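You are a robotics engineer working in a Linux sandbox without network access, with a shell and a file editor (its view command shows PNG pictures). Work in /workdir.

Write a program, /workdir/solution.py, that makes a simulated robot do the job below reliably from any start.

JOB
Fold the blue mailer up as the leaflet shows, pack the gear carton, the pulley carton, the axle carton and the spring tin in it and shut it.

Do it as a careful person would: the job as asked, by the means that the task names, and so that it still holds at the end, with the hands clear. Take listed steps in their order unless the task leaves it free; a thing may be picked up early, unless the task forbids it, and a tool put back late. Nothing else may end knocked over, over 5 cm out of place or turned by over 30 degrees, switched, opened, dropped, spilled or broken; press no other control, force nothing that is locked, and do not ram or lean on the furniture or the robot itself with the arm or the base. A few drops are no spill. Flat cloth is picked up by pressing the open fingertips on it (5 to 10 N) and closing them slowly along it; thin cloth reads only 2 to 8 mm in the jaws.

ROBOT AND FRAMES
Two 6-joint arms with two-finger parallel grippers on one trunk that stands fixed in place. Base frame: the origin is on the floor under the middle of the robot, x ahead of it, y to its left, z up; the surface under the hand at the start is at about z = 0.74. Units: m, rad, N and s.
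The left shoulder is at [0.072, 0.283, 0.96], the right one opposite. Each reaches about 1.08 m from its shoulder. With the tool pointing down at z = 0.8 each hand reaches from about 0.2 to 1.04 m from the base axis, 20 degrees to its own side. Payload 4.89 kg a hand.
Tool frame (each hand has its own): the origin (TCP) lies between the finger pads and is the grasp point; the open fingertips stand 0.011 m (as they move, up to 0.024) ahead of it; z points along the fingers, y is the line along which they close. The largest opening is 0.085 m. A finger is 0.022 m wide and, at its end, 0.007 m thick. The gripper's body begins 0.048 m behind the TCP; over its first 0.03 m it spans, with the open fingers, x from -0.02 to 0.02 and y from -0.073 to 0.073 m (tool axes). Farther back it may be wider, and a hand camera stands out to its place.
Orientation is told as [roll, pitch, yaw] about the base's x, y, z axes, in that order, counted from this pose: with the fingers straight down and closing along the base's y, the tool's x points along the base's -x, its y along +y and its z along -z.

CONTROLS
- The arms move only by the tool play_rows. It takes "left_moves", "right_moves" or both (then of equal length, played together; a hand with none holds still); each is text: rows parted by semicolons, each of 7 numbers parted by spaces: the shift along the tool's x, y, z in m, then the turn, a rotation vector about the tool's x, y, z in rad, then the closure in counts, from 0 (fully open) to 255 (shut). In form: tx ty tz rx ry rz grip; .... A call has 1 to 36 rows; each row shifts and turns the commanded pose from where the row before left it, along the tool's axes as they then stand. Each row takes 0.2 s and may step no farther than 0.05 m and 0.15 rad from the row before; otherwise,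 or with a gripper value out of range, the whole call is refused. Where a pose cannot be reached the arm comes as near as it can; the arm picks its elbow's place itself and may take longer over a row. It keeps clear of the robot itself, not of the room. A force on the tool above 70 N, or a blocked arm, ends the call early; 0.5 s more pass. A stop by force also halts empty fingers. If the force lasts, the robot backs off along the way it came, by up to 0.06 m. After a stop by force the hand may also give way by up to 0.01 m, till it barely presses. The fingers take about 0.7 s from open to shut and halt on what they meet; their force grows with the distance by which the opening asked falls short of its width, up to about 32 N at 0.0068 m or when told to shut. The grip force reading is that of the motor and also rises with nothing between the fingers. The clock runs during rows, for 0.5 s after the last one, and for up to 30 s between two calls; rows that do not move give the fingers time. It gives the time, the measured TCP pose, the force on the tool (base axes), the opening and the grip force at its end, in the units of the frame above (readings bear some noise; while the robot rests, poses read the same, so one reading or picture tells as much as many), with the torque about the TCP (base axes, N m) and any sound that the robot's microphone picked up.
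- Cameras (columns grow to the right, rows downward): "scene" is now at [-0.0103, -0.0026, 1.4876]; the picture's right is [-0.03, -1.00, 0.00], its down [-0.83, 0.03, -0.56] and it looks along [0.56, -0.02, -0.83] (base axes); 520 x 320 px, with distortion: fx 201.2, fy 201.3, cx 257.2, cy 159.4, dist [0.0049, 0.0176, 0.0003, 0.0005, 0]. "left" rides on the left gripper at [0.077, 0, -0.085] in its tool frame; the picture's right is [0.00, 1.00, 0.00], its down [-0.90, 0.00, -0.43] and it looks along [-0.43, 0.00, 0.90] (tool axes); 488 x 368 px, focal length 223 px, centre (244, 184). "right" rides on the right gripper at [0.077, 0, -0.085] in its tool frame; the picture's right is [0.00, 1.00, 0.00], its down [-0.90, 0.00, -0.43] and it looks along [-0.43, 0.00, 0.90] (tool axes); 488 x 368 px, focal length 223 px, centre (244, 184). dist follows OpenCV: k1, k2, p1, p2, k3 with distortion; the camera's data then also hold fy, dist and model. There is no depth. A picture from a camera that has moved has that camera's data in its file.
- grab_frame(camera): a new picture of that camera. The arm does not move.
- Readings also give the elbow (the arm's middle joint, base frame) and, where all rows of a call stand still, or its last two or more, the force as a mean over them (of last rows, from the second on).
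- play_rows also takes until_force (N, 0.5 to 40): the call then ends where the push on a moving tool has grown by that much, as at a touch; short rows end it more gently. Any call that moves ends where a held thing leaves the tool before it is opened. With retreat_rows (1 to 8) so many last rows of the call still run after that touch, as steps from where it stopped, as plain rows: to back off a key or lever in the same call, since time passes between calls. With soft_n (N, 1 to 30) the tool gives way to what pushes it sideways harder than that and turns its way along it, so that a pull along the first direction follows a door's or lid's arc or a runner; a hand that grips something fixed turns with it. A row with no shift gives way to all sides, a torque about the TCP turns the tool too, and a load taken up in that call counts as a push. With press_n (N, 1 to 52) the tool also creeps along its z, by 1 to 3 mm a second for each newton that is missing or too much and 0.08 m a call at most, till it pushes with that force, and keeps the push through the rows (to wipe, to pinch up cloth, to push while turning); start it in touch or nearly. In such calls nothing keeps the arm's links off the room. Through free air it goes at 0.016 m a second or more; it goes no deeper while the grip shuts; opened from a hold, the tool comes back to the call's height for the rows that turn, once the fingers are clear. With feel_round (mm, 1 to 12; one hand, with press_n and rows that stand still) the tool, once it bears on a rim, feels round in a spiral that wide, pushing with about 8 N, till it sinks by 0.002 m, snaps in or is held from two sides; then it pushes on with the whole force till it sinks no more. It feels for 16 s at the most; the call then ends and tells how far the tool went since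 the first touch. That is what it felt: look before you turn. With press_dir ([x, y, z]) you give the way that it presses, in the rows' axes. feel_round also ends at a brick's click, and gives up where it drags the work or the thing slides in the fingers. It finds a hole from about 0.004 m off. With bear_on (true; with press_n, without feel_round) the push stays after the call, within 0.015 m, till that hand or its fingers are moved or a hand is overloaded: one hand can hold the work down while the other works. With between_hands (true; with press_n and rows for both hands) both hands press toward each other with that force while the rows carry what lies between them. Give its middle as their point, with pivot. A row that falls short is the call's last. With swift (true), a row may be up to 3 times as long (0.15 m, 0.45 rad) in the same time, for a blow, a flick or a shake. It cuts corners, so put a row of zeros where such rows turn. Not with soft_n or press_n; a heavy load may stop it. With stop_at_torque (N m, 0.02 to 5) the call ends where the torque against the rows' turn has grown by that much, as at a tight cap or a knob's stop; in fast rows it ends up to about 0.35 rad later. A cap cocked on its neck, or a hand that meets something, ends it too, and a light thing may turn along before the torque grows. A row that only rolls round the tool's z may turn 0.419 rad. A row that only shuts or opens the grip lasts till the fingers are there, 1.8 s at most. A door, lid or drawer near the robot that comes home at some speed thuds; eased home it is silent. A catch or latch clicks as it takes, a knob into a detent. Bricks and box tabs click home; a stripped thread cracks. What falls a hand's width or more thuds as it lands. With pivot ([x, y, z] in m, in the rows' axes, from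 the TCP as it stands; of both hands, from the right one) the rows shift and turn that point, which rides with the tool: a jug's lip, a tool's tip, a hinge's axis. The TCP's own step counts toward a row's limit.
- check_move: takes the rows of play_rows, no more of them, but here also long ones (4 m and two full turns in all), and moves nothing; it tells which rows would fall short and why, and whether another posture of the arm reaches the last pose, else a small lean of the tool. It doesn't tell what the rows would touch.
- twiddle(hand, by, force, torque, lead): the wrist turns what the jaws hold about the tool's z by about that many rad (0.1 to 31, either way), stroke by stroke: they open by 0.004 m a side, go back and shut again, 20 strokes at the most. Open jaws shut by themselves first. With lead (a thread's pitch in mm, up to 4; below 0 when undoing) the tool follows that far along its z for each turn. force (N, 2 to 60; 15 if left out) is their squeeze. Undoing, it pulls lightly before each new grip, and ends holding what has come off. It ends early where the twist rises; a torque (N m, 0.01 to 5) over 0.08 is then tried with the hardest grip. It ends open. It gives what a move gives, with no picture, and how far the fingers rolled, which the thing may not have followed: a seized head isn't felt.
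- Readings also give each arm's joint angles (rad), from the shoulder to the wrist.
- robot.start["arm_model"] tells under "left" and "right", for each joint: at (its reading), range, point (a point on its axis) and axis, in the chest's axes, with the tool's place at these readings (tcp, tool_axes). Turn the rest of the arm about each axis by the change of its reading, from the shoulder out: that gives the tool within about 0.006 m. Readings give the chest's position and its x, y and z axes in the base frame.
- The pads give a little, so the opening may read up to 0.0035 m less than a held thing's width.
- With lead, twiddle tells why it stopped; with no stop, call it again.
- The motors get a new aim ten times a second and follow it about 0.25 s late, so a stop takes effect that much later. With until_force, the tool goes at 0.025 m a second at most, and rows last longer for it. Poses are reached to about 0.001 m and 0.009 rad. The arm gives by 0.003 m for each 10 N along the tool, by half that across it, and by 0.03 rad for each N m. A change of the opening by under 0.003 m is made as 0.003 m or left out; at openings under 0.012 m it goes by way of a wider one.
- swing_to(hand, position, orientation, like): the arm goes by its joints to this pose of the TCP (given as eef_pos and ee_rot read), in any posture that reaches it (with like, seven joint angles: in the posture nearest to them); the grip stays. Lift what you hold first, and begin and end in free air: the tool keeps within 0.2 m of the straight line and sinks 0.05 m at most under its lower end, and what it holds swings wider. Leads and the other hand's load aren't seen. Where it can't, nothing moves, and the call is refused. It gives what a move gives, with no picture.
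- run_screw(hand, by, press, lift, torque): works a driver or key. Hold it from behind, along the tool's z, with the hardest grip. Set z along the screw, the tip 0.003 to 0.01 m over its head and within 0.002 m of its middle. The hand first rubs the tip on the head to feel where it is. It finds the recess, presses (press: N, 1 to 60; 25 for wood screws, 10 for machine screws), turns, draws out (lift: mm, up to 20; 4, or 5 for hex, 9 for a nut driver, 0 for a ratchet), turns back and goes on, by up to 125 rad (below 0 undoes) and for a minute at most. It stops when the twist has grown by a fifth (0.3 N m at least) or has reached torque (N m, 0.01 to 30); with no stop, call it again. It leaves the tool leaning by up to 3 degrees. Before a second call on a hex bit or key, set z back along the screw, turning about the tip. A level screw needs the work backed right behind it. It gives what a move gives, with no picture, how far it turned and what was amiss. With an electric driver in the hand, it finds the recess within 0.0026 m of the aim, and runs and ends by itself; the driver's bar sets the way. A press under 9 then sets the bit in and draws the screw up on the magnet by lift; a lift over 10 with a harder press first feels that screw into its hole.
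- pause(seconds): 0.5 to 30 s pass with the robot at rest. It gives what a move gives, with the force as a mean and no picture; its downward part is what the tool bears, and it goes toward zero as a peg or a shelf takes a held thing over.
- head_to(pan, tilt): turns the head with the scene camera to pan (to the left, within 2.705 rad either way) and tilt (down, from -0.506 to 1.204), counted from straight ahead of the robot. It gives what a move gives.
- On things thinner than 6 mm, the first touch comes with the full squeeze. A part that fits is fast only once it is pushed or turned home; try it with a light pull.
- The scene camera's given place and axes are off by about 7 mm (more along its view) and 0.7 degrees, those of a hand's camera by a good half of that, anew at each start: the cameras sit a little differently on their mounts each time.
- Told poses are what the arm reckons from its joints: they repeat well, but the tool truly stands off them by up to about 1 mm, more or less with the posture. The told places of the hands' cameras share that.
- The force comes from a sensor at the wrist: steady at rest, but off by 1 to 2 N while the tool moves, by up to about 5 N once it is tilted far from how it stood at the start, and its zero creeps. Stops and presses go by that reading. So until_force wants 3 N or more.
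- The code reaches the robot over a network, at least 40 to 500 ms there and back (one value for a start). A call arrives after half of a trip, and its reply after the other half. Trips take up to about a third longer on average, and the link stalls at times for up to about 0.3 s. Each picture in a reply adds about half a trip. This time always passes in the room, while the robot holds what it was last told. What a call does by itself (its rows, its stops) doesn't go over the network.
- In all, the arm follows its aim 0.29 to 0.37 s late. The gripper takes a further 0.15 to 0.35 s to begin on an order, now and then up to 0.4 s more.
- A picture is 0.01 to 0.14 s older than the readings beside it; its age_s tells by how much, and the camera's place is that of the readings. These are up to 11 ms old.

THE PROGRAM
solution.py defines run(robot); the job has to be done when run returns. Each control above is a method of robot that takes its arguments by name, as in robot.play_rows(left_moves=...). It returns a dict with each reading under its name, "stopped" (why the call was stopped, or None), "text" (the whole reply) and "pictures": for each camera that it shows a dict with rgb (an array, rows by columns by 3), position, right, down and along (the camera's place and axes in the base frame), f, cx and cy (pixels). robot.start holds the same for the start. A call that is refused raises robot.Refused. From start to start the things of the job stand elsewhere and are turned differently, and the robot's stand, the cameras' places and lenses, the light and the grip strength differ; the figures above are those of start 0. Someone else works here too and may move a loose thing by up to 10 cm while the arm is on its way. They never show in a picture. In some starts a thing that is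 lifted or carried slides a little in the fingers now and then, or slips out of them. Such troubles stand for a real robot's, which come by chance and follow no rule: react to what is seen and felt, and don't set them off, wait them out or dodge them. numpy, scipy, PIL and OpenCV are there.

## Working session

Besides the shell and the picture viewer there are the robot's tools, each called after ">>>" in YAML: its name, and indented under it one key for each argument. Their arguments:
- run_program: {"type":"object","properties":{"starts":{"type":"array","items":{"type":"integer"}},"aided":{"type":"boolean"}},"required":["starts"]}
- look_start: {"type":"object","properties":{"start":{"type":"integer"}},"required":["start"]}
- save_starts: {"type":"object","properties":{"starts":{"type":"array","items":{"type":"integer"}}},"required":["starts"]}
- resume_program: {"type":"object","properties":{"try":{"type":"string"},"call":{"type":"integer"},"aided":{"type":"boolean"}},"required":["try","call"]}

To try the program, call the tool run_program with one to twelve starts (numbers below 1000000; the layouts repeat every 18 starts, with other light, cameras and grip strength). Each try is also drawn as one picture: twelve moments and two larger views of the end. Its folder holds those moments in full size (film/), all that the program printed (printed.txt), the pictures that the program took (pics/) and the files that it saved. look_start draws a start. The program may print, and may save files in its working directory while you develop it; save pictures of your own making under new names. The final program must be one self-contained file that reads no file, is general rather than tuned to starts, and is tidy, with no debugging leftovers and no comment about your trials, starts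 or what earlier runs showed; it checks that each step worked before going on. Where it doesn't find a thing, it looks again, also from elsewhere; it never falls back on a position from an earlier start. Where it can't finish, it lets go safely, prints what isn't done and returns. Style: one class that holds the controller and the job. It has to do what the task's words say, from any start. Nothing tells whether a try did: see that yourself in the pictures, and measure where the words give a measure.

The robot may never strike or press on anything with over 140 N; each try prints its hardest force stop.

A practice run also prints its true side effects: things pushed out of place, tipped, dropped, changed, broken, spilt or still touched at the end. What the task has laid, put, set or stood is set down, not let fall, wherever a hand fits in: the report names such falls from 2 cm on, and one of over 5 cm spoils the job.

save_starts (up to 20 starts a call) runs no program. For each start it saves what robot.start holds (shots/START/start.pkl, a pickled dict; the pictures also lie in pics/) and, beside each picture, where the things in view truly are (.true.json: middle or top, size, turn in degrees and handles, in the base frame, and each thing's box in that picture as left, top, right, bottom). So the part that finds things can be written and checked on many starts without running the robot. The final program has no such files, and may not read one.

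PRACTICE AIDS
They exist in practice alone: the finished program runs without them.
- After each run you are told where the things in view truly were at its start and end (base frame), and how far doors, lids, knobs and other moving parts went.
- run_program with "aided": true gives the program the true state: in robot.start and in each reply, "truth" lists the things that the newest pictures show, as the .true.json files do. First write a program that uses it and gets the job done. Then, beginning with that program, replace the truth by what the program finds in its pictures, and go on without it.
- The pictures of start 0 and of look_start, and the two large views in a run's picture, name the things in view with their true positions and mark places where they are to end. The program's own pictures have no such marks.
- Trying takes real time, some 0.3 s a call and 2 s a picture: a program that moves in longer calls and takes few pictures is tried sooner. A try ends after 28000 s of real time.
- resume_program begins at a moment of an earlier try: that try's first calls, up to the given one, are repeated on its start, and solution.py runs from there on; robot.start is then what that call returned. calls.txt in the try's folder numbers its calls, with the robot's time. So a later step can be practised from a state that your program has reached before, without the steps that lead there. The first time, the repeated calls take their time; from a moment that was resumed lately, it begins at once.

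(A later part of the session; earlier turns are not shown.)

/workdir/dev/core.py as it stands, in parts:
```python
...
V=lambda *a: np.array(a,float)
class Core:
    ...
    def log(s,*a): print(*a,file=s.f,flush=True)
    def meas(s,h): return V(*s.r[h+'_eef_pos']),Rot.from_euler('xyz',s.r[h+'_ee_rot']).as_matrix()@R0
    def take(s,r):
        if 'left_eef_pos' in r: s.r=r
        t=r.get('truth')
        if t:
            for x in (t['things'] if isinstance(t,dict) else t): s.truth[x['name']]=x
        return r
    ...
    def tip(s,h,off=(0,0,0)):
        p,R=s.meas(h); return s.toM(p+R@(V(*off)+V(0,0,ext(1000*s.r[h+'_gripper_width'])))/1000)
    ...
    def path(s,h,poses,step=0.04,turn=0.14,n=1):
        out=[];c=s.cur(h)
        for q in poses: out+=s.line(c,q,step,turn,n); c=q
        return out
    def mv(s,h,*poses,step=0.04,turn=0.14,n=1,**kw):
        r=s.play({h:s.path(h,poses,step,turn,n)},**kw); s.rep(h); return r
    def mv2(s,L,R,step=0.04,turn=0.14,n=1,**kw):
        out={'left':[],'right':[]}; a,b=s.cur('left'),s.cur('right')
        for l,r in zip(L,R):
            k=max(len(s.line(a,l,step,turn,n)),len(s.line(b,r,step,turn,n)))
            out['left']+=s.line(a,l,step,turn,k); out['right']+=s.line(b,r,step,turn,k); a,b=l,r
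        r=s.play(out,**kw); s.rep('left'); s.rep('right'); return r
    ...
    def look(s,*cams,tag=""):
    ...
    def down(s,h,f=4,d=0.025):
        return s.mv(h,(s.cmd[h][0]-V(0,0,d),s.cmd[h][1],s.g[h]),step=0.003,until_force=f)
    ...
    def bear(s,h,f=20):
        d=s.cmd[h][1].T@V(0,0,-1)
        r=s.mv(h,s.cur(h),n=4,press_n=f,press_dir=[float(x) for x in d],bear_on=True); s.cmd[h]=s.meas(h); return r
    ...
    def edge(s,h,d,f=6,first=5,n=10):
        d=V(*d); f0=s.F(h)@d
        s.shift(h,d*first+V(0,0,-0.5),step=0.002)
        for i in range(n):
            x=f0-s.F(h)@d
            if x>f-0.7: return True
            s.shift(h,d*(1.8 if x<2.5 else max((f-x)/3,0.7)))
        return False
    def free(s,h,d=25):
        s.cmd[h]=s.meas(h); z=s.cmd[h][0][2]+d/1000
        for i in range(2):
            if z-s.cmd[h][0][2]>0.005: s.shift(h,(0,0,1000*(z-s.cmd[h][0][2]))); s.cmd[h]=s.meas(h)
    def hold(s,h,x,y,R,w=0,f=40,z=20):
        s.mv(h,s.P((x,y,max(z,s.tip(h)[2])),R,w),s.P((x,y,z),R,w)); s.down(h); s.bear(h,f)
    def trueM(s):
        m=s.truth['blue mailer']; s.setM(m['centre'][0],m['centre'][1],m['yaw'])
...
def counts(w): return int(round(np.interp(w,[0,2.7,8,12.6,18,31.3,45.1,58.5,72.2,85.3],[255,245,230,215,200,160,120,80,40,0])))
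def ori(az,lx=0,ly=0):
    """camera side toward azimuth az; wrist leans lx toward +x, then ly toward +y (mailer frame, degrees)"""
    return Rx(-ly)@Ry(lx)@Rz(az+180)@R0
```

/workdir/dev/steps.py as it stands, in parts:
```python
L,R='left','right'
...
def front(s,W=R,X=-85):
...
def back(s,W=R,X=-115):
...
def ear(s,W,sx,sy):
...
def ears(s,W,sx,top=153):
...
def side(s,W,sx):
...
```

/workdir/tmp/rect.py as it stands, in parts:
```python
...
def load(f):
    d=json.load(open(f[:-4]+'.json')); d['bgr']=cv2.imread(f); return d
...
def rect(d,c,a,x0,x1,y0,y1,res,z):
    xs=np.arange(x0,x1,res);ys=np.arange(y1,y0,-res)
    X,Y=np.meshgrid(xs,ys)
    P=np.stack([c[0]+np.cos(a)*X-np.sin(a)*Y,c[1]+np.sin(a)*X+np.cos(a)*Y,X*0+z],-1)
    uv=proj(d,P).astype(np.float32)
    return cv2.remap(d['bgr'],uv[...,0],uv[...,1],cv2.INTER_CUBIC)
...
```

```bash
cd /workdir; cat dev/steps.py; cat dev/e4.py; cat last.sh; cat show.py; cat tmp/rect.py; ls runs; ls start0 start0/pics
```

```text
L,R='left','right'
FACE=(0,-5.5,0)
def yo(Rm,d,k): return (0,np.sign(Rm[:,1]@V(*d))*k,0)
def front(s,W=R,X=-85):
    RR=ori(0)
    s.mv(W,s.P((X,-130,max(40,s.tip(W)[2])),RR,0,FACE),s.P((X,-130,7),RR,0,FACE))
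    s.down(W); z0=s.tip(W)[2]; s.edge(W,(0,1,0),f=14)
    t=s.tip(W,FACE); r=-61.5-t[1]-4.5; s.log('edge',t)
    def arc(a,r): return V(X,-61.5-r*np.cos(a*D),1.5+r*np.sin(a*D))
    def at(a,r,d): return s.P(arc(a,r)-V(0,0,d),RR,0,FACE)
    def on(a,x=X): return s.P(arc(a,52)+V(x-X,-np.sin(a*D),-np.cos(a*D))*V(1,1.5,1.5),ori(0,0,-np.interp(a,[70,110],[0,15])),0,FACE)
    s.mv(W,*[at(b,r,2+b/20) for b in range(3,40,3)],*[at(39,r,4)]*8); s.look(W,tag=39)
    s.mv(W,at(30,66,4),at(15,70,4),s.P((X,-130,z0+1.5),RR,0,FACE)); s.look(W,tag='rest')
    s.mv(W,*[at(b,np.interp(b,[12,50],[62,61]),np.interp(b,[12,50],[13,9])) for b in (12,16,20,25,30,35,40,45,50)]); s.look(W,tag=50)
    s.mv(W,at(60,62,9),at(70,63,10),on(80),on(90),n=2)
    s.mv(W,*[on(a,np.interp(a,[100,140],[X,X+15])) for a in (100,110,120,130,140,150,162)],n=2)
    s.take(s.robot.pause(seconds=7)); s.look(W,tag=160)
    s.mv(W,*[on(a) for a in (140,120,100,80)],s.P((X,-100,60),RR,0,FACE),s.P((X,-100,110),RR,0,FACE)); s.look(W,tag='free')
    return True
def back(s,W=R,X=-115):
    OFF=(0,5.5,0); y0=229.5; n=V(np.sin(20*D),-np.cos(20*D),0)
    RR=ori(20)
    s.mv(W,s.P((X+40,-60,120),ori(0)),s.P(V(X,y0,60)-6*n,RR,0,OFF),s.P(V(X,y0,7)-6*n,RR,0,OFF))
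    s.down(W); z0=s.tip(W)[2]; s.edge(W,n,f=7)
    t=s.tip(W,OFF); s.log('edge',t); r0=t[1]-61.5; r=r0-3; X=t[0]+0.7
    def arc(a,r,x): return V(x,61.5+r*np.cos(a*D),1.5+r*np.sin(a*D))
    def at(a,r,d,ly=0): return s.P(arc(a,r,X)-V(0,0,d),ori(np.interp(a,[10,60],[20,0]),-np.interp(a,[0,30],[0,8]),ly),0,OFF)
    def on(a,r,x,ly=0): return s.P(arc(a,r,x)+V(0,np.sin(a*D),-np.cos(a*D))*1.5,ori(0,0,ly),0,OFF)
    s.mv(W,*[at(b,r-max(b-10,0)/10,2+b/10) for b in (1,2,4,6,8,10,13,16,20,24,28,*[31]*12)]); s.look(W,tag=28)
    s.mv(W,at(24,r0+5,3),at(12,r0+8,3),at(0,r0+4,-z0)); s.look(W,tag='rest')
    s.edge(W,n,f=6,first=4); r0=s.tip(W,OFF)[1]-61.5-2.2
    s.mv(W,*[at(b,r0,np.interp(b,[3,40,70],[7,6,7])) for b in (4,6,8,10,14,18,23,28,34,40)]); s.look(W,tag=40)
    s.mv(W,*[at(b,r0,np.interp(b,[3,40,70],[7,6,7]),(b-40)/2) for b in (46,52,58,64,70)]); s.look(W,tag=70)
    s.mv(W,at(78,r0,12,20),on(90,150,X,20),on(105,145,X,20),*[on(115,142,X,15)]*8,step=0.015); s.look(W,tag='115')
    s.mv(W,on(100,146,X,20),on(80,150,X,20),on(60,155,X,20)); s.look(W,tag='rest')
    s.mv(W,s.P((-85,165,100),ori(0,0,20),0,OFF),s.P((-80,150,32),ori(0,0,20),0,OFF),on(42,52,-80,25),step=0.02); s.look(W,tag='in')
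    s.mv(W,*[on(a,52,-80,np.interp(a,[60,115],[25,10])) for a in (50,60,70,80,90,100,115)],n=2); s.look(W,tag=115)
    s.mv(W,*[on(a,52,-80,5) for a in (125,135,145,153,162)],n=2)
    s.take(s.robot.pause(seconds=7)); s.look(W,'scene',tag=160)
    s.mv(W,on(140,52,-80,10),on(120,52,-80,15),on(100,52,-80,25),on(80,55,-80,25),s.P((-80,150,70),ori(0,0,15)),s.P((-80,160,270),ori(0))); s.look(W,'scene',tag='free')
    return True
def holdbase(s,H,sx,f=30):
    """holder on the base, away from side sx"""
    s.hold(H,-40*sx,3,ori(90+90*sx,-20*sx,-8),0,f=f,z=16)
def ear(s,W,sx,sy):
    def pose(f,z=None,r=None):
        if z is None: z=np.interp(f,[30,90],[25,16])
        if r is None: r=np.interp(f,[30,90],[40,46])
        e=V(sx*np.cos(f*D),-sy*np.sin(f*D),0); n=V(sx*np.sin(f*D),sy*np.cos(f*D),0)
        if sy<0: Rm=ori(-90,sx*np.interp(f,[0,60,100,150],[0,12,12,0]),np.interp(f,[90,140],[0,14])); rho=11*abs(n[1])+6*abs(n[0])
        else:
            g=np.clip(f,0,90); lean=np.interp(f,[20,90],[35,17]); az=-g if sx>0 else 180+g
            Rm=Rz(az)@ori(0,lean,0); rho=6*abs(np.cos((f-g)*D))+11*abs(np.sin((f-g)*D))
        return s.P(V(105*sx,61.5*sy,z)+r*e+(1.5+rho)*n,Rm,0)
    return pose
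def ears(s,W,sx,top=153):
    for sy in (-1,1):
        p=ear(s,W,sx,sy)
        if sy<0: s.mv(W,p(-50,110),p(-50))
        else: s.mv(W,p(20,90,90),p(-10,60,85),p(-35,30,70),p(-45))
        s.look(W,tag='ear0')
        for a,b in ((-20,90),(100,top)):
            s.mv(W,*[p(f) for f in np.linspace(a,b,8)],step=0.01); s.look(W,tag=b)
        s.take(s.robot.pause(seconds=6))
        s.mv(W,p(130),p(110),p(90),p(75),p(65,30,55),p(60,100,55)); s.look(W,tag='free')
def side(s,W,sx):
    RR=ori(-90); OFF=yo(RR,(-sx,0,0),5.5); n=V(-sx,0,0)
    def at(a,r,d,lean=0): return s.P((sx*(108+r*np.cos(a*D)),0,1.5+r*np.sin(a*D)-d),ori(-90,sx*lean),0,OFF)
    s.mv(W,s.P((sx*243.5,0,100),RR,0,OFF),s.P((sx*243.5,0,7),RR,0,OFF))
    s.down(W); z0=s.tip(W)[2]; s.edge(W,n,f=6)
    t=s.tip(W,OFF); s.log('edge',t); r0=sx*t[0]-108
    s.mv(W,*[at(b,r0-np.interp(b,[0,15],[2,5]),2+b/15) for b in (1,2,4,6,8,10,13,16,20)]); s.look(W,tag=20)
    s.mv(W,*[at(b,r0-5,2+b/15) for b in (24,28,*[31]*10)]); s.look(W,tag=31)
    s.mv(W,at(26,r0+5,3),at(12,r0+8,3),at(0,r0+4,0.5-z0)); s.look(W,tag='rest')
    s.edge(W,n,f=4.5,first=4); r0=sx*s.tip(W,OFF)[0]-108
    s.mv(W,*[at(b,r0-np.interp(b,[3,20],[2,4]),6) for b in (4,6,9,12,16,20,25,30,35,40)]); s.look(W,tag=40)
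    s.mv(W,*[at(b,r0-4,6,(b-40)*0.8) for b in (46,52,58,64)]); s.look(W,tag=64)
    s.mv(W,at(74,r0-6,10,20),at(85,110,0,20),*[at(95,106,0,20)]*8,step=0.015); s.look(W,tag=95)
    s.mv(W,at(80,112,0,20),at(60,118,0,20),at(42,125,0,20),at(30,108,0,25),at(33,88,0,25),step=0.02); s.look(W,tag='in')
    s.mv(W,*[at(b,88,0,25) for b in (40,50,60,70,80,88)],step=0.01); s.look(W,tag='up')
    def two(x,z,lean,w):
        Rm=ori(-90,sx*lean); return s.P((sx*x,0,z),Rm,w,yo(Rm,(sx,0,0),w/2))
    for q in ((120,76,30,28),(116,66,30,45),(109.5,55,30,58),(109.5,48,15,54),(109.5,36,0,46),(109.5,26,0,30),(109.5,26,0,17)):
        s.mv(W,two(*q),n=4); s.look(W,tag=q)
    s.mv(W,s.P((sx*104.5,0,26),RR,0),n=6); s.look(W,tag='pinch')
    s.mv(W,s.P((sx*104.5,0,26),RR,30),n=4); s.mv(W,s.P((sx*104.5,0,110),RR,30)); s.look(W,tag='free')
def run(robot):
    s=Core(robot); s.look(R); s.trueM()
    back(s); s.trueM()
    s.mv(R,s.P((230,160,270),ori(0)),s.P((230,-80,200),ori(-90)))
    s.free(L,120); a=s.look(R,tag='mid'); s.trueM()
    if s.truth['blue mailer back wall']['now']<70: return
    holdbase(s,L,1); s.look(R,tag='held'); ears(s,R,1); s.trueM(); side(s,R,1); s.free(L,100); s.look(R,'scene')
# last.sh [pattern] [starts regex]: logs of the last run
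n=$(ls runs | sed 's/_.*//' | sort -n | tail -1); date +%H:%M
for d in runs/${n}_start${2:-*}; do echo $d; cat $d/log.txt | sed "s/the commanded pose now lies.*//; s/'//g; s/LOOK //; s/([a-z, ]*) //; s/: /:/g" | grep -E "${1:-.}"; done
import sys,glob,cv2,numpy as np,os
# show.py [run] pattern... -> tmp/a.png
a=sys.argv[1:]
runs=sorted(glob.glob('runs/*'),key=lambda d:int(os.path.basename(d).split('_')[0]))
d=runs[-1]; sc=1; nc=4
while a and a[0][0] in 'rsc' and '=' in a[0]:
    k,v=a.pop(0).split('=')
    if k=='r': d=glob.glob('runs/%03d*'%int(v))[0]
    if k=='s': sc=float(v)
    if k=='c': nc=int(v)
fs=[]
for p in a or ['*']: fs+=sorted(f for f in glob.glob(f'{d}/pics/{p}*.png') if p!='*' or '/000_' not in f)
ims=[]
for f in fs:
    im=cv2.imread(f)
    if 'scene' not in f: im=im[::-1,::-1].copy()
    im=cv2.resize(im,(int(488*sc),int(368*sc)),interpolation=cv2.INTER_CUBIC if sc>1 else cv2.INTER_AREA); cv2.putText(im,os.path.basename(f)[:-4],(5,im.shape[0]-8),0,0.6,(0,255,255),2); ims.append(im)
nc=min(nc,len(ims))
while len(ims)%nc: ims.append(ims[0]*0)
cv2.imwrite('tmp/a.png',np.vstack([np.hstack(ims[i:i+nc]) for i in range(0,len(ims),nc)])); print(d,len(fs))
import cv2,numpy as np,json,glob
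def load(f):
    d=json.load(open(f[:-4]+'.json')); d['bgr']=cv2.imread(f); return d
def proj(d,P):
    q=(P-np.array(d['position']))@np.array([d['right'],d['down'],d['along']]).T
    return np.stack([d['cx']+d['f']*q[...,0]/q[...,2],d['cy']+d['f']*q[...,1]/q[...,2]],-1)
def rect(d,c,a,x0,x1,y0,y1,res,z):
    xs=np.arange(x0,x1,res);ys=np.arange(y1,y0,-res)
    X,Y=np.meshgrid(xs,ys)
    P=np.stack([c[0]+np.cos(a)*X-np.sin(a)*Y,c[1]+np.sin(a)*X+np.cos(a)*Y,X*0+z],-1)
    uv=proj(d,P).astype(np.float32)
    return cv2.remap(d['bgr'],uv[...,0],uv[...,1],cv2.INTER_CUBIC)
if __name__=='__main__':
    c=[0.668,-0.099];a=np.radians(22)
    def grid(im,x0,y1,res):
        for x in np.arange(-0.3,0.31,0.02):
            u=int(round((x-x0)/res)); cv2.line(im,(u,0),(u,im.shape[0]),(0,255,255),1); cv2.putText(im,'%d'%round(x*1000),(u+2,12),0,0.45,(255,255,255))
        for y in np.arange(-0.3,0.41,0.02):
            v=int(round((y1-y)/res)); cv2.line(im,(0,v),(im.shape[1],v),(0,255,255),1); cv2.putText(im,'%d'%round(y*1000),(2,v-2),0,0.45,(255,255,255))
    A=rect(load('runs/003_start3/pics/026_left.png'),c,a,-0.26,-0.06,0.04,0.32,0.00025,0.743);B=A.copy();grid(B,-0.26,0.32,0.00025)
    A=cv2.addWeighted(A,.7,B,.3,0)
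    C=rect(load('runs/003_start3/pics/029_left.png'),c,a,-0.26,-0.06,-0.14,0.14,0.00025,0.743);B=C.copy();grid(B,-0.26,0.14,0.00025)
    C=cv2.addWeighted(C,.7,B,.3,0)
    h=min(len(A),len(C))
    cv2.imwrite('tmp/a.png',np.hstack([A[:h],C[:h]]))
    a=cv2.imread('runs/003_start3/pics/008_left.png')[::-1,::-1][140:368,150:488]
    b=cv2.imread('runs/003_start3/pics/013_left.png')[::-1,::-1][140:368,0:338+150]
    cv2.imwrite('tmp/b.png',cv2.resize(np.vstack([np.hstack([a,np.zeros((228,150,3),np.uint8)]),b]),None,fx=3,fy=3,interpolation=cv2.INTER_CUBIC))
002_start1
003_start3
004_start7
005_start7
006_start10
007_start10
008_start10
009_start10
010_start10
011_start10
012_start10
013_start10
014_start10
015_start10
016_start10
017_start10
018_start10
019_start10
019_start17
020_start10
020_start17
021_start10
022_start10
023_start10
start0:
pics

start0/pics:
000_left.json
000_left.png
000_right.json
000_right.png
000_scene.json
000_scene.png
```

View /workdir/start0/pics/000_scene.png

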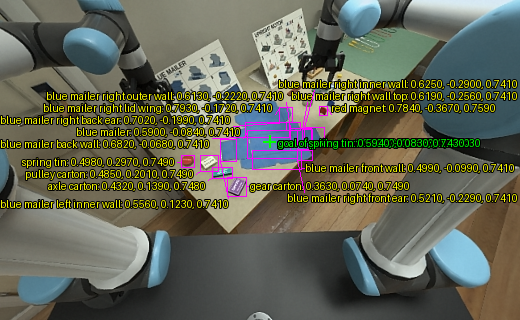

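```bash
cd /workdir; sh last.sh | cut -c1-170; ls runs/023_start10 runs/023_start10/film runs/023_start10/pics | head -80
```

```text
17:19
runs/023_start10
#1  {lfe:-22.0, fw:90.0} @589 -124 2 y-52 t0
#2 r -121.0 239.8 7.7 e -2.0 -0.4 0.7 F -0.6 0.1 0.1 w0 o -0 -1 45
#3* r -121.0 239.6 0.0 e -2.0 -0.7 0.0 F -0.5 0.2 0.0 w0 o -0 -0 45
#4 r -118.9 235.9 -0.2 e -1.6 0.2 0.3 F -0.7 4.5 -0.4 w0 o -0 -1 45
#5 r -118.7 235.6 -0.2 e -1.7 0.9 0.3 F -0.7 6.7 -0.7 w0 o -0 -1 45
#6 r -118.7 235.5 -0.2 e -2.0 1.4 0.3 F -0.8 7.0 -0.9 w0 o -0 -1 45
edge [-116.7971  230.3584   -0.2271]
#7 r -118.0 209.0 81.7 e -0.6 1.6 1.2 F -1.0 6.1 0.7 w0 o 0 -1 45
#8 28 {llw:2.6, lfe:-22.0, l:25.8, bw:12.9, fw:90.0} @0 -1 2 y-52 t0
#9 r -120.3 239.2 1.2 e -2.2 -0.3 -0.3 F -0.2 0.7 1.1 w0 o -0 -1 45
#10 rest {lfe:-22.0, l:3.8, fw:90.0} @0 -1 3 y-52 t0
#11 r -118.2 235.5 -0.1 e -1.6 -0.3 -1.1 F 0.3 1.3 0.6 w0 o -0 -1 45
#12 r -118.2 235.0 -0.1 e -2.2 0.8 -1.1 F -0.1 6.0 0.8 w0 o -0 -1 45
#13 r -118.2 234.8 0.0 e -2.3 1.2 -1.0 F -1.7 7.6 0.6 w0 o -0 -1 45
#14 r -118.8 193.8 100.2 e -1.8 -0.4 -1.8 F -0.1 3.9 -0.1 w0 o -0 -1 45
#15 40 {llw:3.0, lfe:-22.0, l:30.1, bw:19.9, fw:90.0} @0 -1 2 y-52 t0
#16 r -117.3 123.8 148.2 e -1.2 0.1 -0.8 F -2.0 2.2 -0.3 w0 o 0 -1 45
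#17 70 {llw:4.3, lfe:-22.0, l:33.8, fw:90.0, bw:47.4} @0 -1 2 y-52 t0
#18 r -116.8 7.3 129.0 e -0.7 -0.8 -0.5 F -0.8 1.0 1.8 w0 o -0 -1 45
#19 115 {llw:3.8, lfe:-22.0, l:59.8, bw:77.0, fw:90.0} @0 -1 2 y-52 t0
#20 r -116.8 145.2 132.6 e -0.7 -0.2 -0.5 F -1.5 0.2 -0.2 w0 o 0 -2 45
#21 rest {lfe:-21.9, l:32.2, bw:41.8, fw:90.0} @0 -1 2 y-52 t0
#22 r -78.4 109.1 37.0 e 1.6 3.0 4.1 F 2.6 7.1 9.0 w0 o 7 -1 18
#23 in {llw:8.9, low:13.0, lbe:13.0, lfe:-29.1, l:52.0, fw:101.7} @-60 -121 26 y-84 t13
#24 r -82.6 53.0 62.8 e -2.8 6.9 14.5 F -9.4 14.7 30.4 w0 o 3 -2 17
#25 115 {llw:17.3, lfe:-22.9, l:79.6, fw:89.9} @-72 -139 2 y-90 t0
   ! stopped in row 7 (right hand):the force on the tool passed its limit at 78 N (the readings are from after the stop); the commanded pose is now the measured one
#26* r -84.9 39.9 65.3 e 0.0 0.0 0.0 F 0.8 0.8 3.0 w0 o -3 0 8
#28 160 {llw:14.1, lfe:-22.9, l:85.7, fw:89.8} @-79 -148 2 y-94 t0
#29 r -78.4 156.8 270.4 e 1.9 -3.4 0.4 F -0.1 -0.1 -0.1 w0 o -1 0 8
#31 free {lfe:-22.9, llw:7.3, bw:7.7, fw:89.8, l:46.2} @-79 -148 2 y-94 t0
#32 r 232.4 -80.8 192.9 e 2.8 -1.0 -7.1 F -0.1 -1.0 -0.1 w0 o -1 -1 8
#33 l -169.4 42.6 101.8 e 0.4 0.7 -3.3 F 0.3 -0.1 -0.1 w74 o 0 -0 -0
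#34 mid {llw:7.2, lfe:-22.9, rfe:-21.9, bw:7.7, fw:89.8, l:46.2} @0 0 2 y-94 t0
runs/023_start10:
calls.txt
film
film.png
log.txt
pics
printed.txt
solution.py

runs/023_start10/film:
00_46s.png
01_52s.png
02_61s.png
03_66s.png
04_72s.png
05_80s.png
06_87s.png
07_97s.png
08_98s.png
09_102s.png
10_108s.png
11_110s.png

runs/023_start10/pics:
031_right.json
031_right.png
032_right.json
032_right.png
041_right.json
041_right.png
043_right.json
043_right.png
049_right.json
049_right.png
052_right.json
052_right.png
054_right.json
054_right.png
057_right.json
057_right.png
059_right.json
059_right.png
062_right.json
062_right.png
066_right.json
066_right.png
067_scene.json
067_scene.png
069_right.json
069_right.png
070_scene.json
070_scene.png
074_right.json
074_right.png
```

```bash
cd /workdir; cat > tmp/around.py <<'E'
import json,glob,numpy as np
for s in range(18):
    T={}
    for f in glob.glob(f'shots/{s}/pics/*.true.json'):
        d=json.load(open(f)); d=d['things'] if isinstance(d,dict) else d
        for x in d: T[x['name']]=x
    m=T['blue mailer']; a=np.radians(m['yaw']); R=np.array([[np.cos(a),np.sin(a)],[-np.sin(a),np.cos(a)]])
    o=[]
    for k,x in T.items():
        if k.startswith(('blue mailer','goal')): continue
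        c=x.get('centre') or x.get('top') or x.get('middle')
        p=R@(np.array(c[:2])-m['centre'][:2])*1000
        if abs(p[0])<520 and -300<p[1]<560: o.append('%s(%.0f,%.0f,h%.0f)'%(k.replace(' carton','').replace(' ','_')[:14],*p,1000*x['size'][2] if 'size' in x else -1))
    print(s,' '.join(o))
E
python3 tmp/around.py
```

```text
0 gear(-192,-199,h18) pulley(-298,-59,h18) axle(-245,-121,h17) spring_tin(-391,-31,h18) red_magnet(310,147,h39)
1 gear(-399,-160,h18) pulley(-277,-143,h18) axle(-364,111,h17) spring_tin(-271,-41,h18)
2 gear(-231,161,h18) pulley(-279,335,h18) axle(-174,314,h17) spring_tin(-337,243,h18) steel_yoke_rin(360,88,h32) brown_bearing_(406,206,h8)
3 gear(-258,171,h18) pulley(-234,307,h18) axle(-165,326,h17) spring_tin(-64,354,h18) leaflet(312,156,h265)
4 gear(-335,102,h18) pulley(-174,342,h18) axle(-233,233,h17) spring_tin(-280,2,h18) leaflet(148,392,h265)
5 gear(-300,47,h18) pulley(-233,-136,h18) axle(-306,130,h17) spring_tin(-272,-30,h18)
6 gear(-302,-1,h18) pulley(-390,52,h18) axle(-288,110,h17) spring_tin(-226,181,h18) leaflet(32,437,h265)
7 gear(-259,-106,h18) pulley(-236,156,h18) axle(-333,166,h17) spring_tin(-232,237,h18) leaflet(37,406,h265)
8 gear(-226,-247,h18) pulley(-331,167,h18) axle(-287,67,h17) spring_tin(-266,-134,h18) leaflet(-115,388,h265) brown_bearing_(344,287,h8)
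9 gear(-269,-149,h18) pulley(-344,-66,h18) axle(-322,24,h17) spring_tin(-348,116,h18) leaflet(-167,453,h265)
10 gear(-257,-146,h18) pulley(-322,-42,h18) axle(-220,133,h17) spring_tin(-368,96,h18)
11 gear(-300,-43,h18) pulley(-290,98,h18) axle(-226,186,h17) spring_tin(-244,288,h18) red_magnet(310,-78,h39) steel_yoke_rin(330,26,h32)
12 gear(-330,-85,h18) pulley(-341,26,h18) axle(-197,162,h17) spring_tin(-261,262,h18) leaflet(-65,475,h265) red_magnet(339,11,h39)
13 gear(235,314,h18) pulley(215,204,h18) axle(319,-24,h17) spring_tin(324,145,h18) leaflet(224,-293,h265) brown_bearing_(-259,-298,h8) steel_yoke_rin(-293,-176,h32)
14 gear(-303,-3,h18) pulley(-184,253,h18) axle(-314,126,h17) spring_tin(-208,128,h18) leaflet(18,427,h265)
15 gear(-309,-248,h18) pulley(-335,17,h18) axle(-285,-118,h17) spring_tin(-177,-263,h18) leaflet(-200,343,h265)
16 gear(-274,-99,h18) pulley(-245,152,h18) axle(-305,39,h17) spring_tin(-296,234,h18)
17 gear(-265,-108,h18) pulley(-367,-36,h18) axle(-431,89,h17) spring_tin(-339,56,h18) leaflet(-182,401,h265)
```

```bash
cd /workdir; python3 - <<'E'
import cv2,numpy as np,json,glob,sys
sys.path.insert(0,'tmp')
from rect import *
ims=[]
for s in (1,3,4,8,13,15,5,9):
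    d=load(f'shots/{s}/pics/000_scene.png'); T=json.load(open(f'shots/{s}/pics/000_scene.true.json')); T=T['things'] if isinstance(T,dict) else T
    m=[x for x in T if x['name']=='blue mailer'][0]
    im=rect(d,m['centre'],np.radians(m['yaw']),-0.5,0.5,-0.4,0.6,0.0025,0.743); cv2.putText(im,str(s),(5,25),0,0.8,(0,255,255),2); ims.append(im)
    for x in T:
        if x['name']=='leaflet': print(s,{k:v for k,v in x.items() if k!='box'}, m['yaw'])
cv2.imwrite('tmp/a.png',np.vstack([np.hstack(ims[:4]),np.hstack(ims[4:])]))
E
```

```text
3 {'name': 'leaflet', 'centre': [0.899, 0.163, 0.873], 'size': [0.42, 0.193, 0.265], 'yaw': -45.0, 'tilt': 0, 'foot_top_z': [0.74, 1.005]} 22.0
4 {'name': 'leaflet', 'centre': [0.799, -0.14, 0.873], 'size': [0.42, 0.193, 0.265], 'yaw': -91.0, 'tilt': 0, 'foot_top_z': [0.74, 1.005]} -63.0
8 {'name': 'leaflet', 'centre': [0.792, -0.182, 0.873], 'size': [0.42, 0.193, 0.265], 'yaw': -90.0, 'tilt': 0, 'foot_top_z': [0.74, 1.005]} -113.0
13 {'name': 'leaflet', 'centre': [0.886, -0.162, 0.873], 'size': [0.42, 0.193, 0.265], 'yaw': -93.0, 'tilt': 0, 'foot_top_z': [0.74, 1.005]} 56.0
15 {'name': 'leaflet', 'centre': [0.796, -0.183, 0.873], 'size': [0.42, 0.193, 0.265], 'yaw': -89.0, 'tilt': 0, 'foot_top_z': [0.74, 1.005]} -119.0
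9 {'name': 'leaflet', 'centre': [0.922, 0.208, 0.873], 'size': [0.42, 0.193, 0.265], 'yaw': -45.0, 'tilt': 0, 'foot_top_z': [0.74, 1.005]} -65.0
```

View /workdir/tmp/a.png

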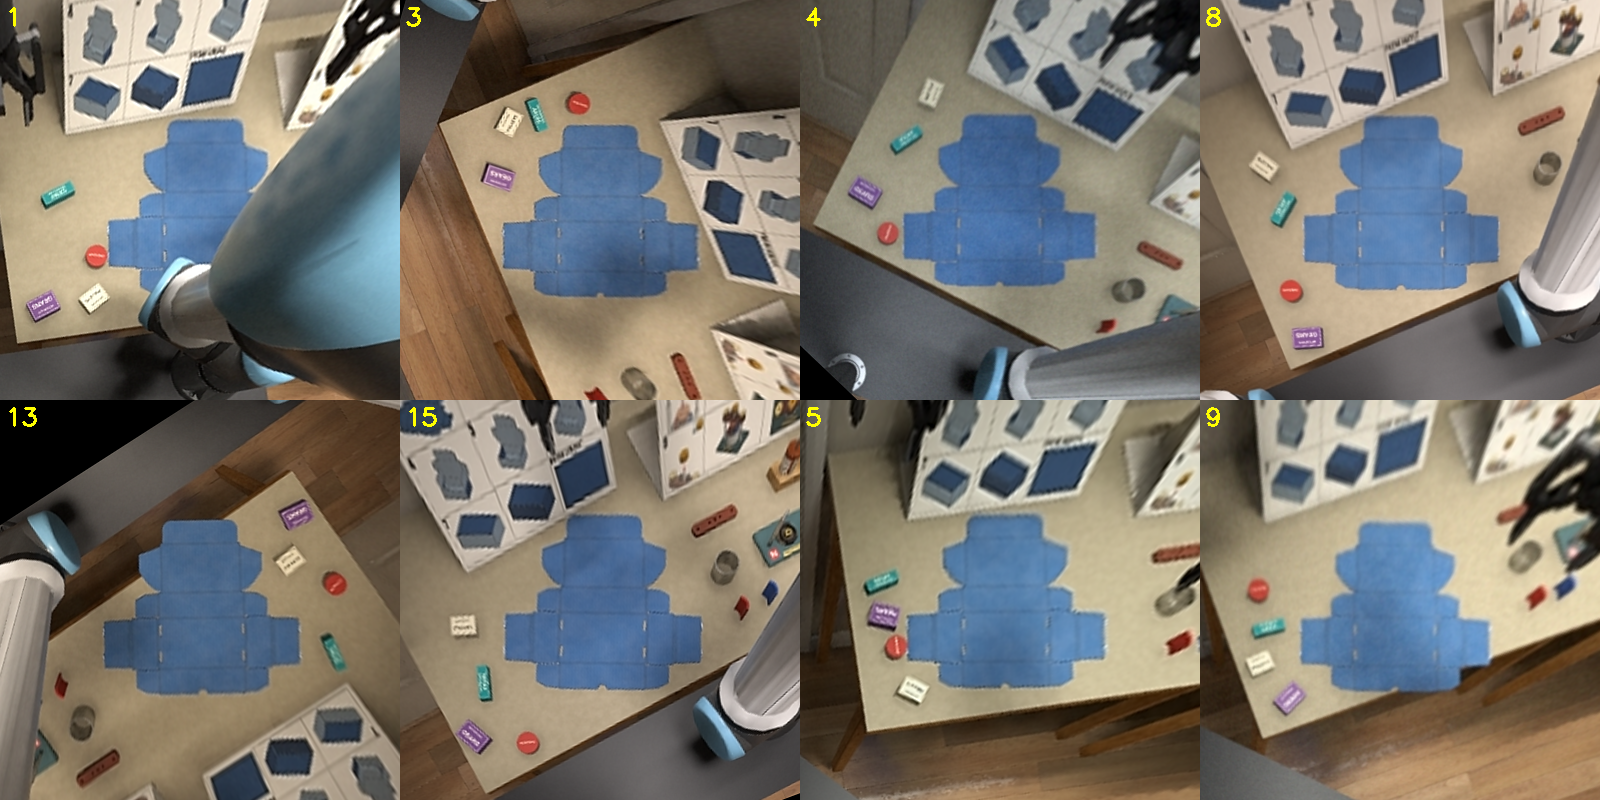

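```bash
cd /workdir
cat > dev/geo.py <<'E'
import numpy as np
from scipy.spatial.transform import Rotation as Rot
def panels():
    P={'b':(None,None,None,[(-108,-61.5),(108,-61.5),(108,61.5),(-108,61.5)])}
    for sy,n in ((-1,'f'),(1,'b')):
        P[n+'w']=('b',(0,61.5*sy),(sy,0),[(-105,61.5*sy),(105,61.5*sy),(105,124.5*sy),(-105,124.5*sy)])
        for sx,m in ((-1,'l'),(1,'r')):
            P[m+n+'e']=(n+'w',(105*sx,0),(0,-sx),[(sx*x,sy*y) for x,y in ((105,65),(160,65),(160,107),(137,120),(105,122))])
    P['l']=('bw',(0,124.5),(1,0),[(-97,124.5),(97,124.5),(97,244.2),(-97,244.2)])
    P['ltfF']=('l',(0,244.2),(1,0),[(-92,244.2),(92,244.2),(92,285),(77,300.5),(-77,300.5),(-92,285)])
    for sx,m in ((-1,'l'),(1,'r')):
        q=lambda a,b,h,k:[(sx*a,-h),(sx*b,-k),(sx*b,k),(sx*a,h)]
        P[m+'ow']=('b',(108*sx,0),(0,-sx),q(108,171.3,62.5,62.5))
        P[m+'wt']=(m+'ow',(171.3*sx,0),(0,-sx),q(171.3,178.2,60,60))
        P[m+'iw']=(m+'wt',(178.2*sx,0),(0,-sx),q(178.2,239,58,55))
        P[m+'lw']=('l',(97*sx,0),(0,-sx),[(sx*x,y) for x,y in ((97,126),(150,177),(150,217),(97,236))])
    return P
PAN=panels()
def frames(A):
    T={}
    for k,(par,pt,ax,_) in PAN.items():
        if par is None: T[k]=(np.eye(3),np.zeros(3)); continue
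        R=Rot.from_rotvec(np.array([*ax,0])*np.radians(A.get(k,0))).as_matrix(); c=np.array([*pt,1.5]); Q,t=T[par]
        T[k]=(Q@R,t+Q@(c-R@c))
    return T
def hull(w):
    """points (tool axes, mm, origin between the tips), with part labels"""
    k=w/85.; pts=[]
    us=[0,10,20,30,37,44,51,60,70,80,88,100,112]
    for u in us:
        o=np.interp(u,[0,25,37,51,88,112],[5.5+w/2,7+w/2,12+43*k,31+43*k**.7,62+7*k,42]); i=w/2 if u<=37 else np.interp(u,[37,51,70],[w/2,w/2,0])
        hx=11 if u<=37 else 19.5
        for y in np.linspace(i,o,max(2,int((o-i)/6))):
            for x in (-hx,0,hx):
                for s in (-1,1): pts.append((x,s*y,-u,0 if u<=10 else 1 if u<=37 else 2))
    for u in range(92,260,12):
        r=37.5 if u<170 else 42
        for a in np.arange(0,6.28,0.3): pts.append((r*np.cos(a),r*np.sin(a),-u,3))
    e=np.interp(w,[0,18,31,45,58,72,85.3],[24.5,24.6,23.8,22.2,19.9,16,11.2])
    for u in (80,100,120):
        for x in (40,60,77,95):
            for y in (-25,0,25): pts.append((x,y,-u-e,4))
    return np.array(pts)
PART=['tip','finger','knuckle','body','camera']
def clear(tip,R,w,A,skip=()):
    H=hull(w); W=tip+H[:,:3]@R.T; T=frames(A); best={}
    for k,(Q,t) in T.items():
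        if k in skip: continue
        L=(W-t)@Q; poly=np.array(PAN[k][3],float); e=np.roll(poly,-1,0)-poly
        n=np.stack([e[:,1],-e[:,0]],1); n/=np.linalg.norm(n,axis=1)[:,None]
        if (n[0]@(poly.mean(0)-poly[0]))>0: n=-n
        d=np.max(((L[:,None,:2]-poly)*n).sum(-1),1); dist=np.hypot(np.maximum(d,0),np.maximum(abs(L[:,2]-1.5)-1.5,0))
        thru=(d<0)
        for p in range(5):
            m=H[:,3]==p; v=dist[m].min(); z=L[m&thru,2]
            if len(z) and z.min()<0 and z.max()>3 and p: v=-min(-z.min(),z.max()-3)
            if p not in best or v<best[p][0]: best[p]=(v,k)
    return ' '.join('%s %.0f(%s)'%(PART[p],*best[p]) for p in best if best[p][0]<25)+' z%.0f'%W[H[:,3]>0,2].min()
E
cat > tmp/g1.py <<'E'
import sys; sys.path.insert(0,'dev')
from core import *; from geo import *
def T(tag,pt,R,A,w=0,off=(0,0,0)): print(tag,clear(V(*pt)-R@V(*off),R,w,A))
OFF=(0,5.5,0)
for lean in (30,35,40,45):
    a=75; T(('b3',lean),(-70,61.5+52*np.cos(a*D)+1.5,1.5+52*np.sin(a*D)),ori(0,0,lean),dict(bw=75,l=13,fw=90),0,OFF)
for a,lean in ((90,30),(110,15),(130,5),(154,5)):
    T(('b3',a,lean),(-70,61.5+52*np.cos(a*D)+1.5*np.sin(a*D),1.5+52*np.sin(a*D)-1.5*np.cos(a*D)),ori(0,0,lean),dict(bw=a,l=5,fw=90),0,OFF)
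for a in (90,120,154):
    T(('f',a),(-70,-61.5-52*np.cos(a*D)-1.5*np.sin(a*D),1.5+52*np.sin(a*D)-1.5*np.cos(a*D)),ori(0,0,-15),dict(bw=75,l=15,fw=a),0,(0,-5.5,0))
for bw in (40,55,70,100,130):
    Q,t=frames(dict(bw=bw,l=24))['l']; T(('b2',bw),Q@V(-120,212,0)+t,ori(0,-10,15),dict(bw=bw,l=24),0,OFF)
A=dict(bw=90,fw=90,l=0)
T('holdbase',(-40,3,3),ori(180,-20,-8),A)
E
python3 tmp/g1.py
```

```text
('b3', 30) tip 0(bw) finger 6(l) knuckle -8(l) body 13(l) z63
('b3', 35) tip 0(bw) finger 7(l) knuckle 0(l) body 21(l) z61
('b3', 40) tip 0(bw) finger 9(l) knuckle 7(l) z59
('b3', 45) tip 0(bw) finger 10(l) knuckle 14(l) z57
('b3', 90, 30) tip 0(bw) finger 10(l) knuckle 3(l) z65
('b3', 110, 15) tip 0(bw) finger 11(l) knuckle 12(l) z67
('b3', 130, 5) tip 0(bw) finger 14(l) knuckle 22(l) z61
('b3', 154, 5) tip 0(bw) finger 18(bw) z45
('f', 90) tip 0(fw) finger 10(fw) z70
('f', 120) tip 0(fw) finger 14(fw) z63
('f', 154) tip 0(fw) finger 19(fw) z42
('b2', 40) tip 0(llw) finger 3(llw) knuckle 15(l) body 24(ltfF) z134
('b2', 55) tip 0(llw) finger 3(llw) knuckle 15(l) body 23(ltfF) z153
('b2', 70) tip 0(llw) finger 6(llw) knuckle 16(ltfF) z162
('b2', 100) tip 0(llw) finger 13(llw) z151
('b2', 130) tip 0(llw) finger 17(llw) z103
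holdbase tip 0(b) finger 14(b) knuckle 0(fw) body 23(fw) z17
```

```bash
cd /workdir; cat >> dev/geo.py <<'E'
def dist(tip,R,w,A,parts=(1,2,3,4),skip=()):
    H=hull(w); H=H[np.isin(H[:,3],parts)]; W=tip+H[:,:3]@R.T; out=99
    for k,(Q,t) in frames(A).items():
        if k in skip: continue
        L=(W-t)@Q; poly=np.array(PAN[k][3],float); e=np.roll(poly,-1,0)-poly
        n=np.stack([e[:,1],-e[:,0]],1); n/=np.linalg.norm(n,axis=1)[:,None]
        if (n[0]@(poly.mean(0)-poly[0]))>0: n=-n
        d=np.max(((L[:,None,:2]-poly)*n).sum(-1),1); out=min(out,np.hypot(np.maximum(d,0),np.maximum(abs(L[:,2]-1.5)-1.5,0)).min())
    return out
def apart(a,b):
    from scipy.spatial import cKDTree
    W=[t+hull(w)[:,:3]@R.T for t,R,w in (a,b)]
    return cKDTree(W[0]).query(W[1])[0].min()
E
cat > tmp/g2.py <<'E'
import sys; sys.path.insert(0,'dev')
from core import *; from geo import *
A=dict(bw=90,fw=90,l=3,lfe=90,lbe=90,rfe=90,rbe=90)
work=[(V(101,0,26),ori(-90),17),(V(90,0,36),ori(-90),46)]
o=[]
for az in (-90,-110,-125,-140,-160,180):
  for x in (-20,-35,-50):
    for y in (-15,-5,5):
      for lx in (-5,-12,-20):
        for ly in (0,-6):
            R=ori(az,lx,ly); t=V(x,y,3)
            d=dist(t,R,0,A,skip=('b',))
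            if d>8: o.append((round(d),round(min(apart((t,R,0),w) for w in work)),az,x,y,lx,ly))
o.sort(key=lambda r:-min(r[0]*3,r[1])); print(*o[:10],sep='\n')
E
time python3 tmp/g2.py
```

```text
(10, 26, -90, -50, -5, -5, 0)
(9, 26, -125, -35, -5, -12, -6)
(12, 26, -125, -50, -5, -5, 0)
(11, 26, -125, -50, 5, -5, -6)
(10, 25, -90, -50, 5, -5, -6)
(10, 25, -125, -20, -5, -20, -6)
(8, 26, -90, -50, -15, -5, 0)
(10, 24, -110, -50, -5, -5, 0)
(11, 24, -110, -50, 5, -5, -6)
(11, 22, -125, -35, 5, -12, -6)
real	0m1.779s
user	0m1.941s
sys	0m0.036s
```

```bash
cd /workdir; cp dev/steps.py dev/steps_old.py; python3 - <<'E'
s=open('dev/steps.py').read()
i=s.index('def back(s'); j=s.index('def ear(s')
new='''def back_lift(s,W=R,X=-119):
    OFF=(0,5.5,0); y0=228.2; n=V(np.sin(20*D),-np.cos(20*D),0)
    RR=ori(20)
    s.mv(W,s.P((X+40,120,150),ori(0)),s.P(V(X,y0,60)-6*n,RR,0,OFF),s.P(V(X,y0,7)-6*n,RR,0,OFF))
    s.down(W); z0=s.tip(W)[2]; s.edge(W,n,f=7)
    t=s.tip(W,OFF); s.log('edge',t); r0=t[1]-61.5; r=r0-3; X=t[0]+0.7
    def arc(a,r): return V(X,61.5+r*np.cos(a*D),1.5+r*np.sin(a*D))
    def at(a,r,d,ly=0): return s.P(arc(a,r)-d*V(0,np.sin(ly*D),np.cos(ly*D)),ori(np.interp(a,[10,60],[20,0]),-np.interp(a,[0,30],[0,10]),ly),0,OFF)
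    def on(a,r,ly=0): return s.P(arc(a,r)+V(0,np.sin(a*D),-np.cos(a*D))*1.5,ori(0,-10,ly),0,OFF)
    s.mv(W,*[at(b,r-max(b-10,0)/10,2+b/10) for b in (1,2,4,6,8,10,13,16,20,24,28,31)]); s.take(s.robot.pause(seconds=6)); s.look(W,tag=28)
    s.mv(W,at(24,r0+2,4),at(18,r0+8,5),at(8,r0+8,8),at(0,r0+5,-z0)); s.look(W,tag='rest')
    s.edge(W,n,f=4.5,first=4); y=s.tip(W,OFF)[1]-61.5; h=16; a0=np.arctan2(h,y)/D; rc=np.hypot(y,h)-1; s.log('rc',rc)
    A=[a0+b for b in (1,3,5,8,12,17,23,29,35)]
    s.mv(W,*[at(b,rc,h+1,np.interp(b,[15,55],[0,15])) for b in A]); s.look(W,tag=40)
    s.mv(W,*[at(b,rc,h+1,np.interp(b,[15,55],[0,15])) for b in (46,52,58,66)]); s.look(W,tag=66)
    r=rc-h
    s.mv(W,*[on(b,r,np.interp(b,[90,120],[15,0])) for b in (72,80,90,100,110,120,130,140)],step=0.015); s.take(s.robot.pause(seconds=5)); s.look(W,tag='140')
    s.mv(W,*[on(b,r,np.interp(b,[90,120],[15,0])) for b in (125,110,95,80,68)],s.P((X-30,125,270),ori(0))); s.look(W,tag='rest')
def back_press(s,W=R,X=-70):
    OFF=(0,5.5,0)
    def on(a,ly): return s.P(V(X,61.5+52*np.cos(a*D)+1.5*np.sin(a*D),1.5+52*np.sin(a*D)-1.5*np.cos(a*D)),ori(0,0,ly),0,OFF)
    s.mv(W,s.P((X,0,290),ori(0)),s.P((X,150,290),ori(0,0,10)),s.P((X,150,150),ori(0,0,25)),s.P((X,115,50),ori(0,0,38),0,OFF),on(60,40)); s.look(W,tag='in')
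    s.mv(W,*[on(a,np.interp(a,[75,90,110,130],[40,32,18,5])) for a in (70,80,90,100,115)],n=2); s.look(W,tag=115)
    s.mv(W,*[on(a,5) for a in (125,135,145,153,162)],n=2)
    s.take(s.robot.pause(seconds=7)); s.look(W,'scene',tag=160)
    s.mv(W,on(140,5),on(120,15),on(100,30),on(80,40),s.P((X,130,60),ori(0,0,35)),s.P((X,150,150),ori(0,0,20)),s.P((X,150,290),ori(0))); s.look(W,'scene',tag='free')
def holdwall(s,H,sx,f=18):
    """pinch the front wall away from side sx"""
    Rm=ori(90+90*sx,-20*sx); x=-45*sx
    s.mv(H,s.P((x-30*sx,-61.5,130),Rm,35),s.P((x,-61.5,38),Rm,35)); s.mv(H,s.P((x,-61.5,38),Rm,0),n=6); s.bear(H,f)
def letgo(s,H):
    s.cmd[H]=s.meas(H); p,Q=s.cmd[H]; s.mv(H,(p,Q,counts(30)),n=4); s.cmd[H]=s.meas(H); s.free(H,120)
'''
s=s[:i]+new+s[j:]
s=s.replace("def at(a,r,d,lean=0): return s.P((sx*(108+r*np.cos(a*D)),0,","def at(a,r,d,lean=0): return s.P((sx*(108+r*np.cos(a*D)),np.interp(a,[-90,90],[Y,Y]),").replace("def side(s,W,sx):","def side(s,W,sx,Y=-15):").replace("s.P((sx*243.5,0,","s.P((sx*243.5,Y,").replace("s.P((sx*x,0,z)","s.P((sx*x,Y,z)").replace("s.P((sx*104.5,0,","s.P((sx*104.5,Y,")
s=s.replace("Y=-15","Y=-5")
open('dev/steps.py','w').write(s)
E
cat > dev/e5.py <<'E'
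def run(robot):
    import os
    s=Core(robot); s.look(R); s.trueM(); s.log(os.getcwd())
    s.mv2([s.P((-178,0,120),ori(180,-30),70)],[s.P((60,0,250),ori(0))])
    s.hold(L,-178,0,ori(180,-30),70,f=45)
    back_lift(s); s.trueM()
    s.mv(R,s.P((-60,100,290),ori(0)),s.P((-60,-100,290),ori(0)))
    front(s); s.trueM()
    back_press(s); s.trueM()
    s.mv(R,s.P((230,160,290),ori(0)),s.P((230,-80,200),ori(-90))); s.look(R,tag='walls'); s.trueM()
    if s.truth['blue mailer back wall']['now']<70: return
    ears(s,R,1); s.trueM()
    s.free(L,120); s.mv(L,s.P((-230,-80,200),ori(-90))); s.look(L,tag='mid'); s.trueM()
    s.mv(R,s.P((150,-60,200),ori(0,20))); holdwall(s,R,-1); s.look(L,tag='held'); s.trueM()
    ears(s,L,-1); s.trueM(); side(s,L,-1); letgo(s,R); s.look(L,'scene')
E
cat dev/core.py dev/steps.py dev/e5.py > solution.py; grep -n "hold" runs/020_start10/solution.py | tail -3
```

```text
166:    s.hold(H,-40*sx,-10,ori(90+90*sx,-20*sx,0),0,f=f,z=16)
187:    s.hold(L,-178,0,RL,70,f=45)
192:    holdbase(s,L,1); ears(s,R,1); s.look('scene')
```

>>> run_program:
  starts: [10]
  aided: true

```text
start 10: the program ran to its end; ended at 122 s after 58 calls; force stops 0; side effects: mailer left inner is still touched; picture: runs/024_start10/film.png
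truly, at the start (base frame, m): blue mailer middle [0.585, -0.127, 0.741], turned -53.0 degrees; gear carton middle [0.314, -0.01, 0.749], turned 73.0 degrees; blue mailer inside top [0.589, -0.124, 0.743], turned -53.0 degrees; pulley carton middle [0.357, 0.105, 0.749], turned -82.0 degrees; axle carton middle [0.559, 0.129, 0.748], turned -146.0 degrees; spring tin middle [0.44, 0.225, 0.749], turned -146.0 degrees; blue mailer front wall middle [0.512, -0.183, 0.741], turned to 0.0 degrees (shut 90.0, open 0.0); blue mailer right front ear middle [0.593, -0.288, 0.741], turned to -0.0 degrees (shut 90.0, open 0.0); blue mailer left front ear middle [0.432, -0.077, 0.741], turned to -0.0 degrees (shut 90.0, open 0.0); blue mailer right outer wall middle [0.671, -0.238, 0.741], turned to 0.0 degrees (shut 90.0, open 0.0); blue mailer left outer wall middle [0.5, -0.016, 0.741], turned to 0.0 degrees (shut 90.0, open 0.0); blue mailer back wall middle [0.659, -0.07, 0.741], turned to -0.0 degrees (shut 90.0, open 0.0); blue mailer left lid wing middle [0.66, 0.081, 0.741], turned to 0.0 degrees (shut 90.0, open 0.0); blue mailer right wall top middle [0.692, -0.266, 0.741], turned to 0.0 degrees (shut 90.0, open 0.0); blue mailer left wall top middle [0.479, 0.012, 0.741], turned to 0.0 degrees (shut 90.0, open 0.0); blue mailer left back ear middle [0.578, 0.034, 0.741], turned to 0.0 degrees (shut 90.0, open 0.0)
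truly, at the end (base frame, m): blue mailer middle [0.588, -0.126, 0.742], turned -52.0 degrees; gear carton middle [0.314, -0.01, 0.749], turned 73.0 degrees; blue mailer inside top [0.591, -0.123, 0.743], turned -52.0 degrees; pulley carton middle [0.357, 0.105, 0.749], turned -82.0 degrees; axle carton middle [0.559, 0.129, 0.748], turned -146.0 degrees; spring tin middle [0.44, 0.225, 0.749], turned -146.0 degrees; blue mailer left wall top middle [0.48, 0.012, 0.741], turned to -1.5 degrees (shut 90.0, open 0.0); blue mailer left inner wall middle [0.459, 0.04, 0.741], turned to 1.6 degrees (shut 90.0, open 0.0); blue mailer left outer wall middle [0.502, -0.015, 0.742], turned to -0.0 degrees (shut 90.0, open 0.0); blue mailer left front ear middle [0.451, -0.067, 0.772], turned to -21.5 degrees (shut 90.0, open 0.0); blue mailer left back ear middle [0.579, 0.035, 0.742], turned to 0.7 degrees (shut 90.0, open 0.0); blue mailer left lid wing middle [0.66, 0.083, 0.751], turned to -0.6 degrees (shut 90.0, open 0.0); blue mailer front wall middle [0.539, -0.163, 0.773], turned to 89.9 degrees (shut 90.0, open 0.0); blue mailer back wall middle [0.661, -0.068, 0.742], turned to -0.0 degrees (shut 90.0, open 0.0); blue mailer right front ear middle [0.612, -0.272, 0.772], turned to -21.5 degrees (shut 90.0, open 0.0); blue mailer right inner wall middle [0.716, -0.291, 0.742], turned to 0.0 degrees (shut 90.0, open 0.0)
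truly, parts that move: blue mailer front wall turns from 90 (shut) to 0 (open) degrees: 0 at the start, -0.1 to 153.5 on the way, 89.9 at the end; blue mailer right front ear turns from 90 (shut) to 0 (open) degrees: -0 at the start, -47.8 to -0 on the way, -21.5 at the end; blue mailer left front ear turns from 90 (shut) to 0 (open) degrees: -0 at the start, -47.8 to -0 on the way, -21.5 at the end; blue mailer right outer wall turns from 90 (shut) to 0 (open) degrees: 0 at the start, -0.3 to 0.5 on the way, -0 at the end; blue mailer left outer wall turns from 90 (shut) to 0 (open) degrees: 0 at the start, -2.6 to 0.6 on the way, -0 at the end; blue mailer back wall turns from 90 (shut) to 0 (open) degrees: -0 at the start, -1.5 to 13.4 on the way, -0 at the end; blue mailer left lid wing turns from 90 (shut) to 0 (open) degrees: 0 at the start, -0.6 to 2.5 on the way, -0.6 at the end; blue mailer right wall top turns from 90 (shut) to 0 (open) degrees: 0 at the start, 0 to 0 on the way, 0 at the end
```

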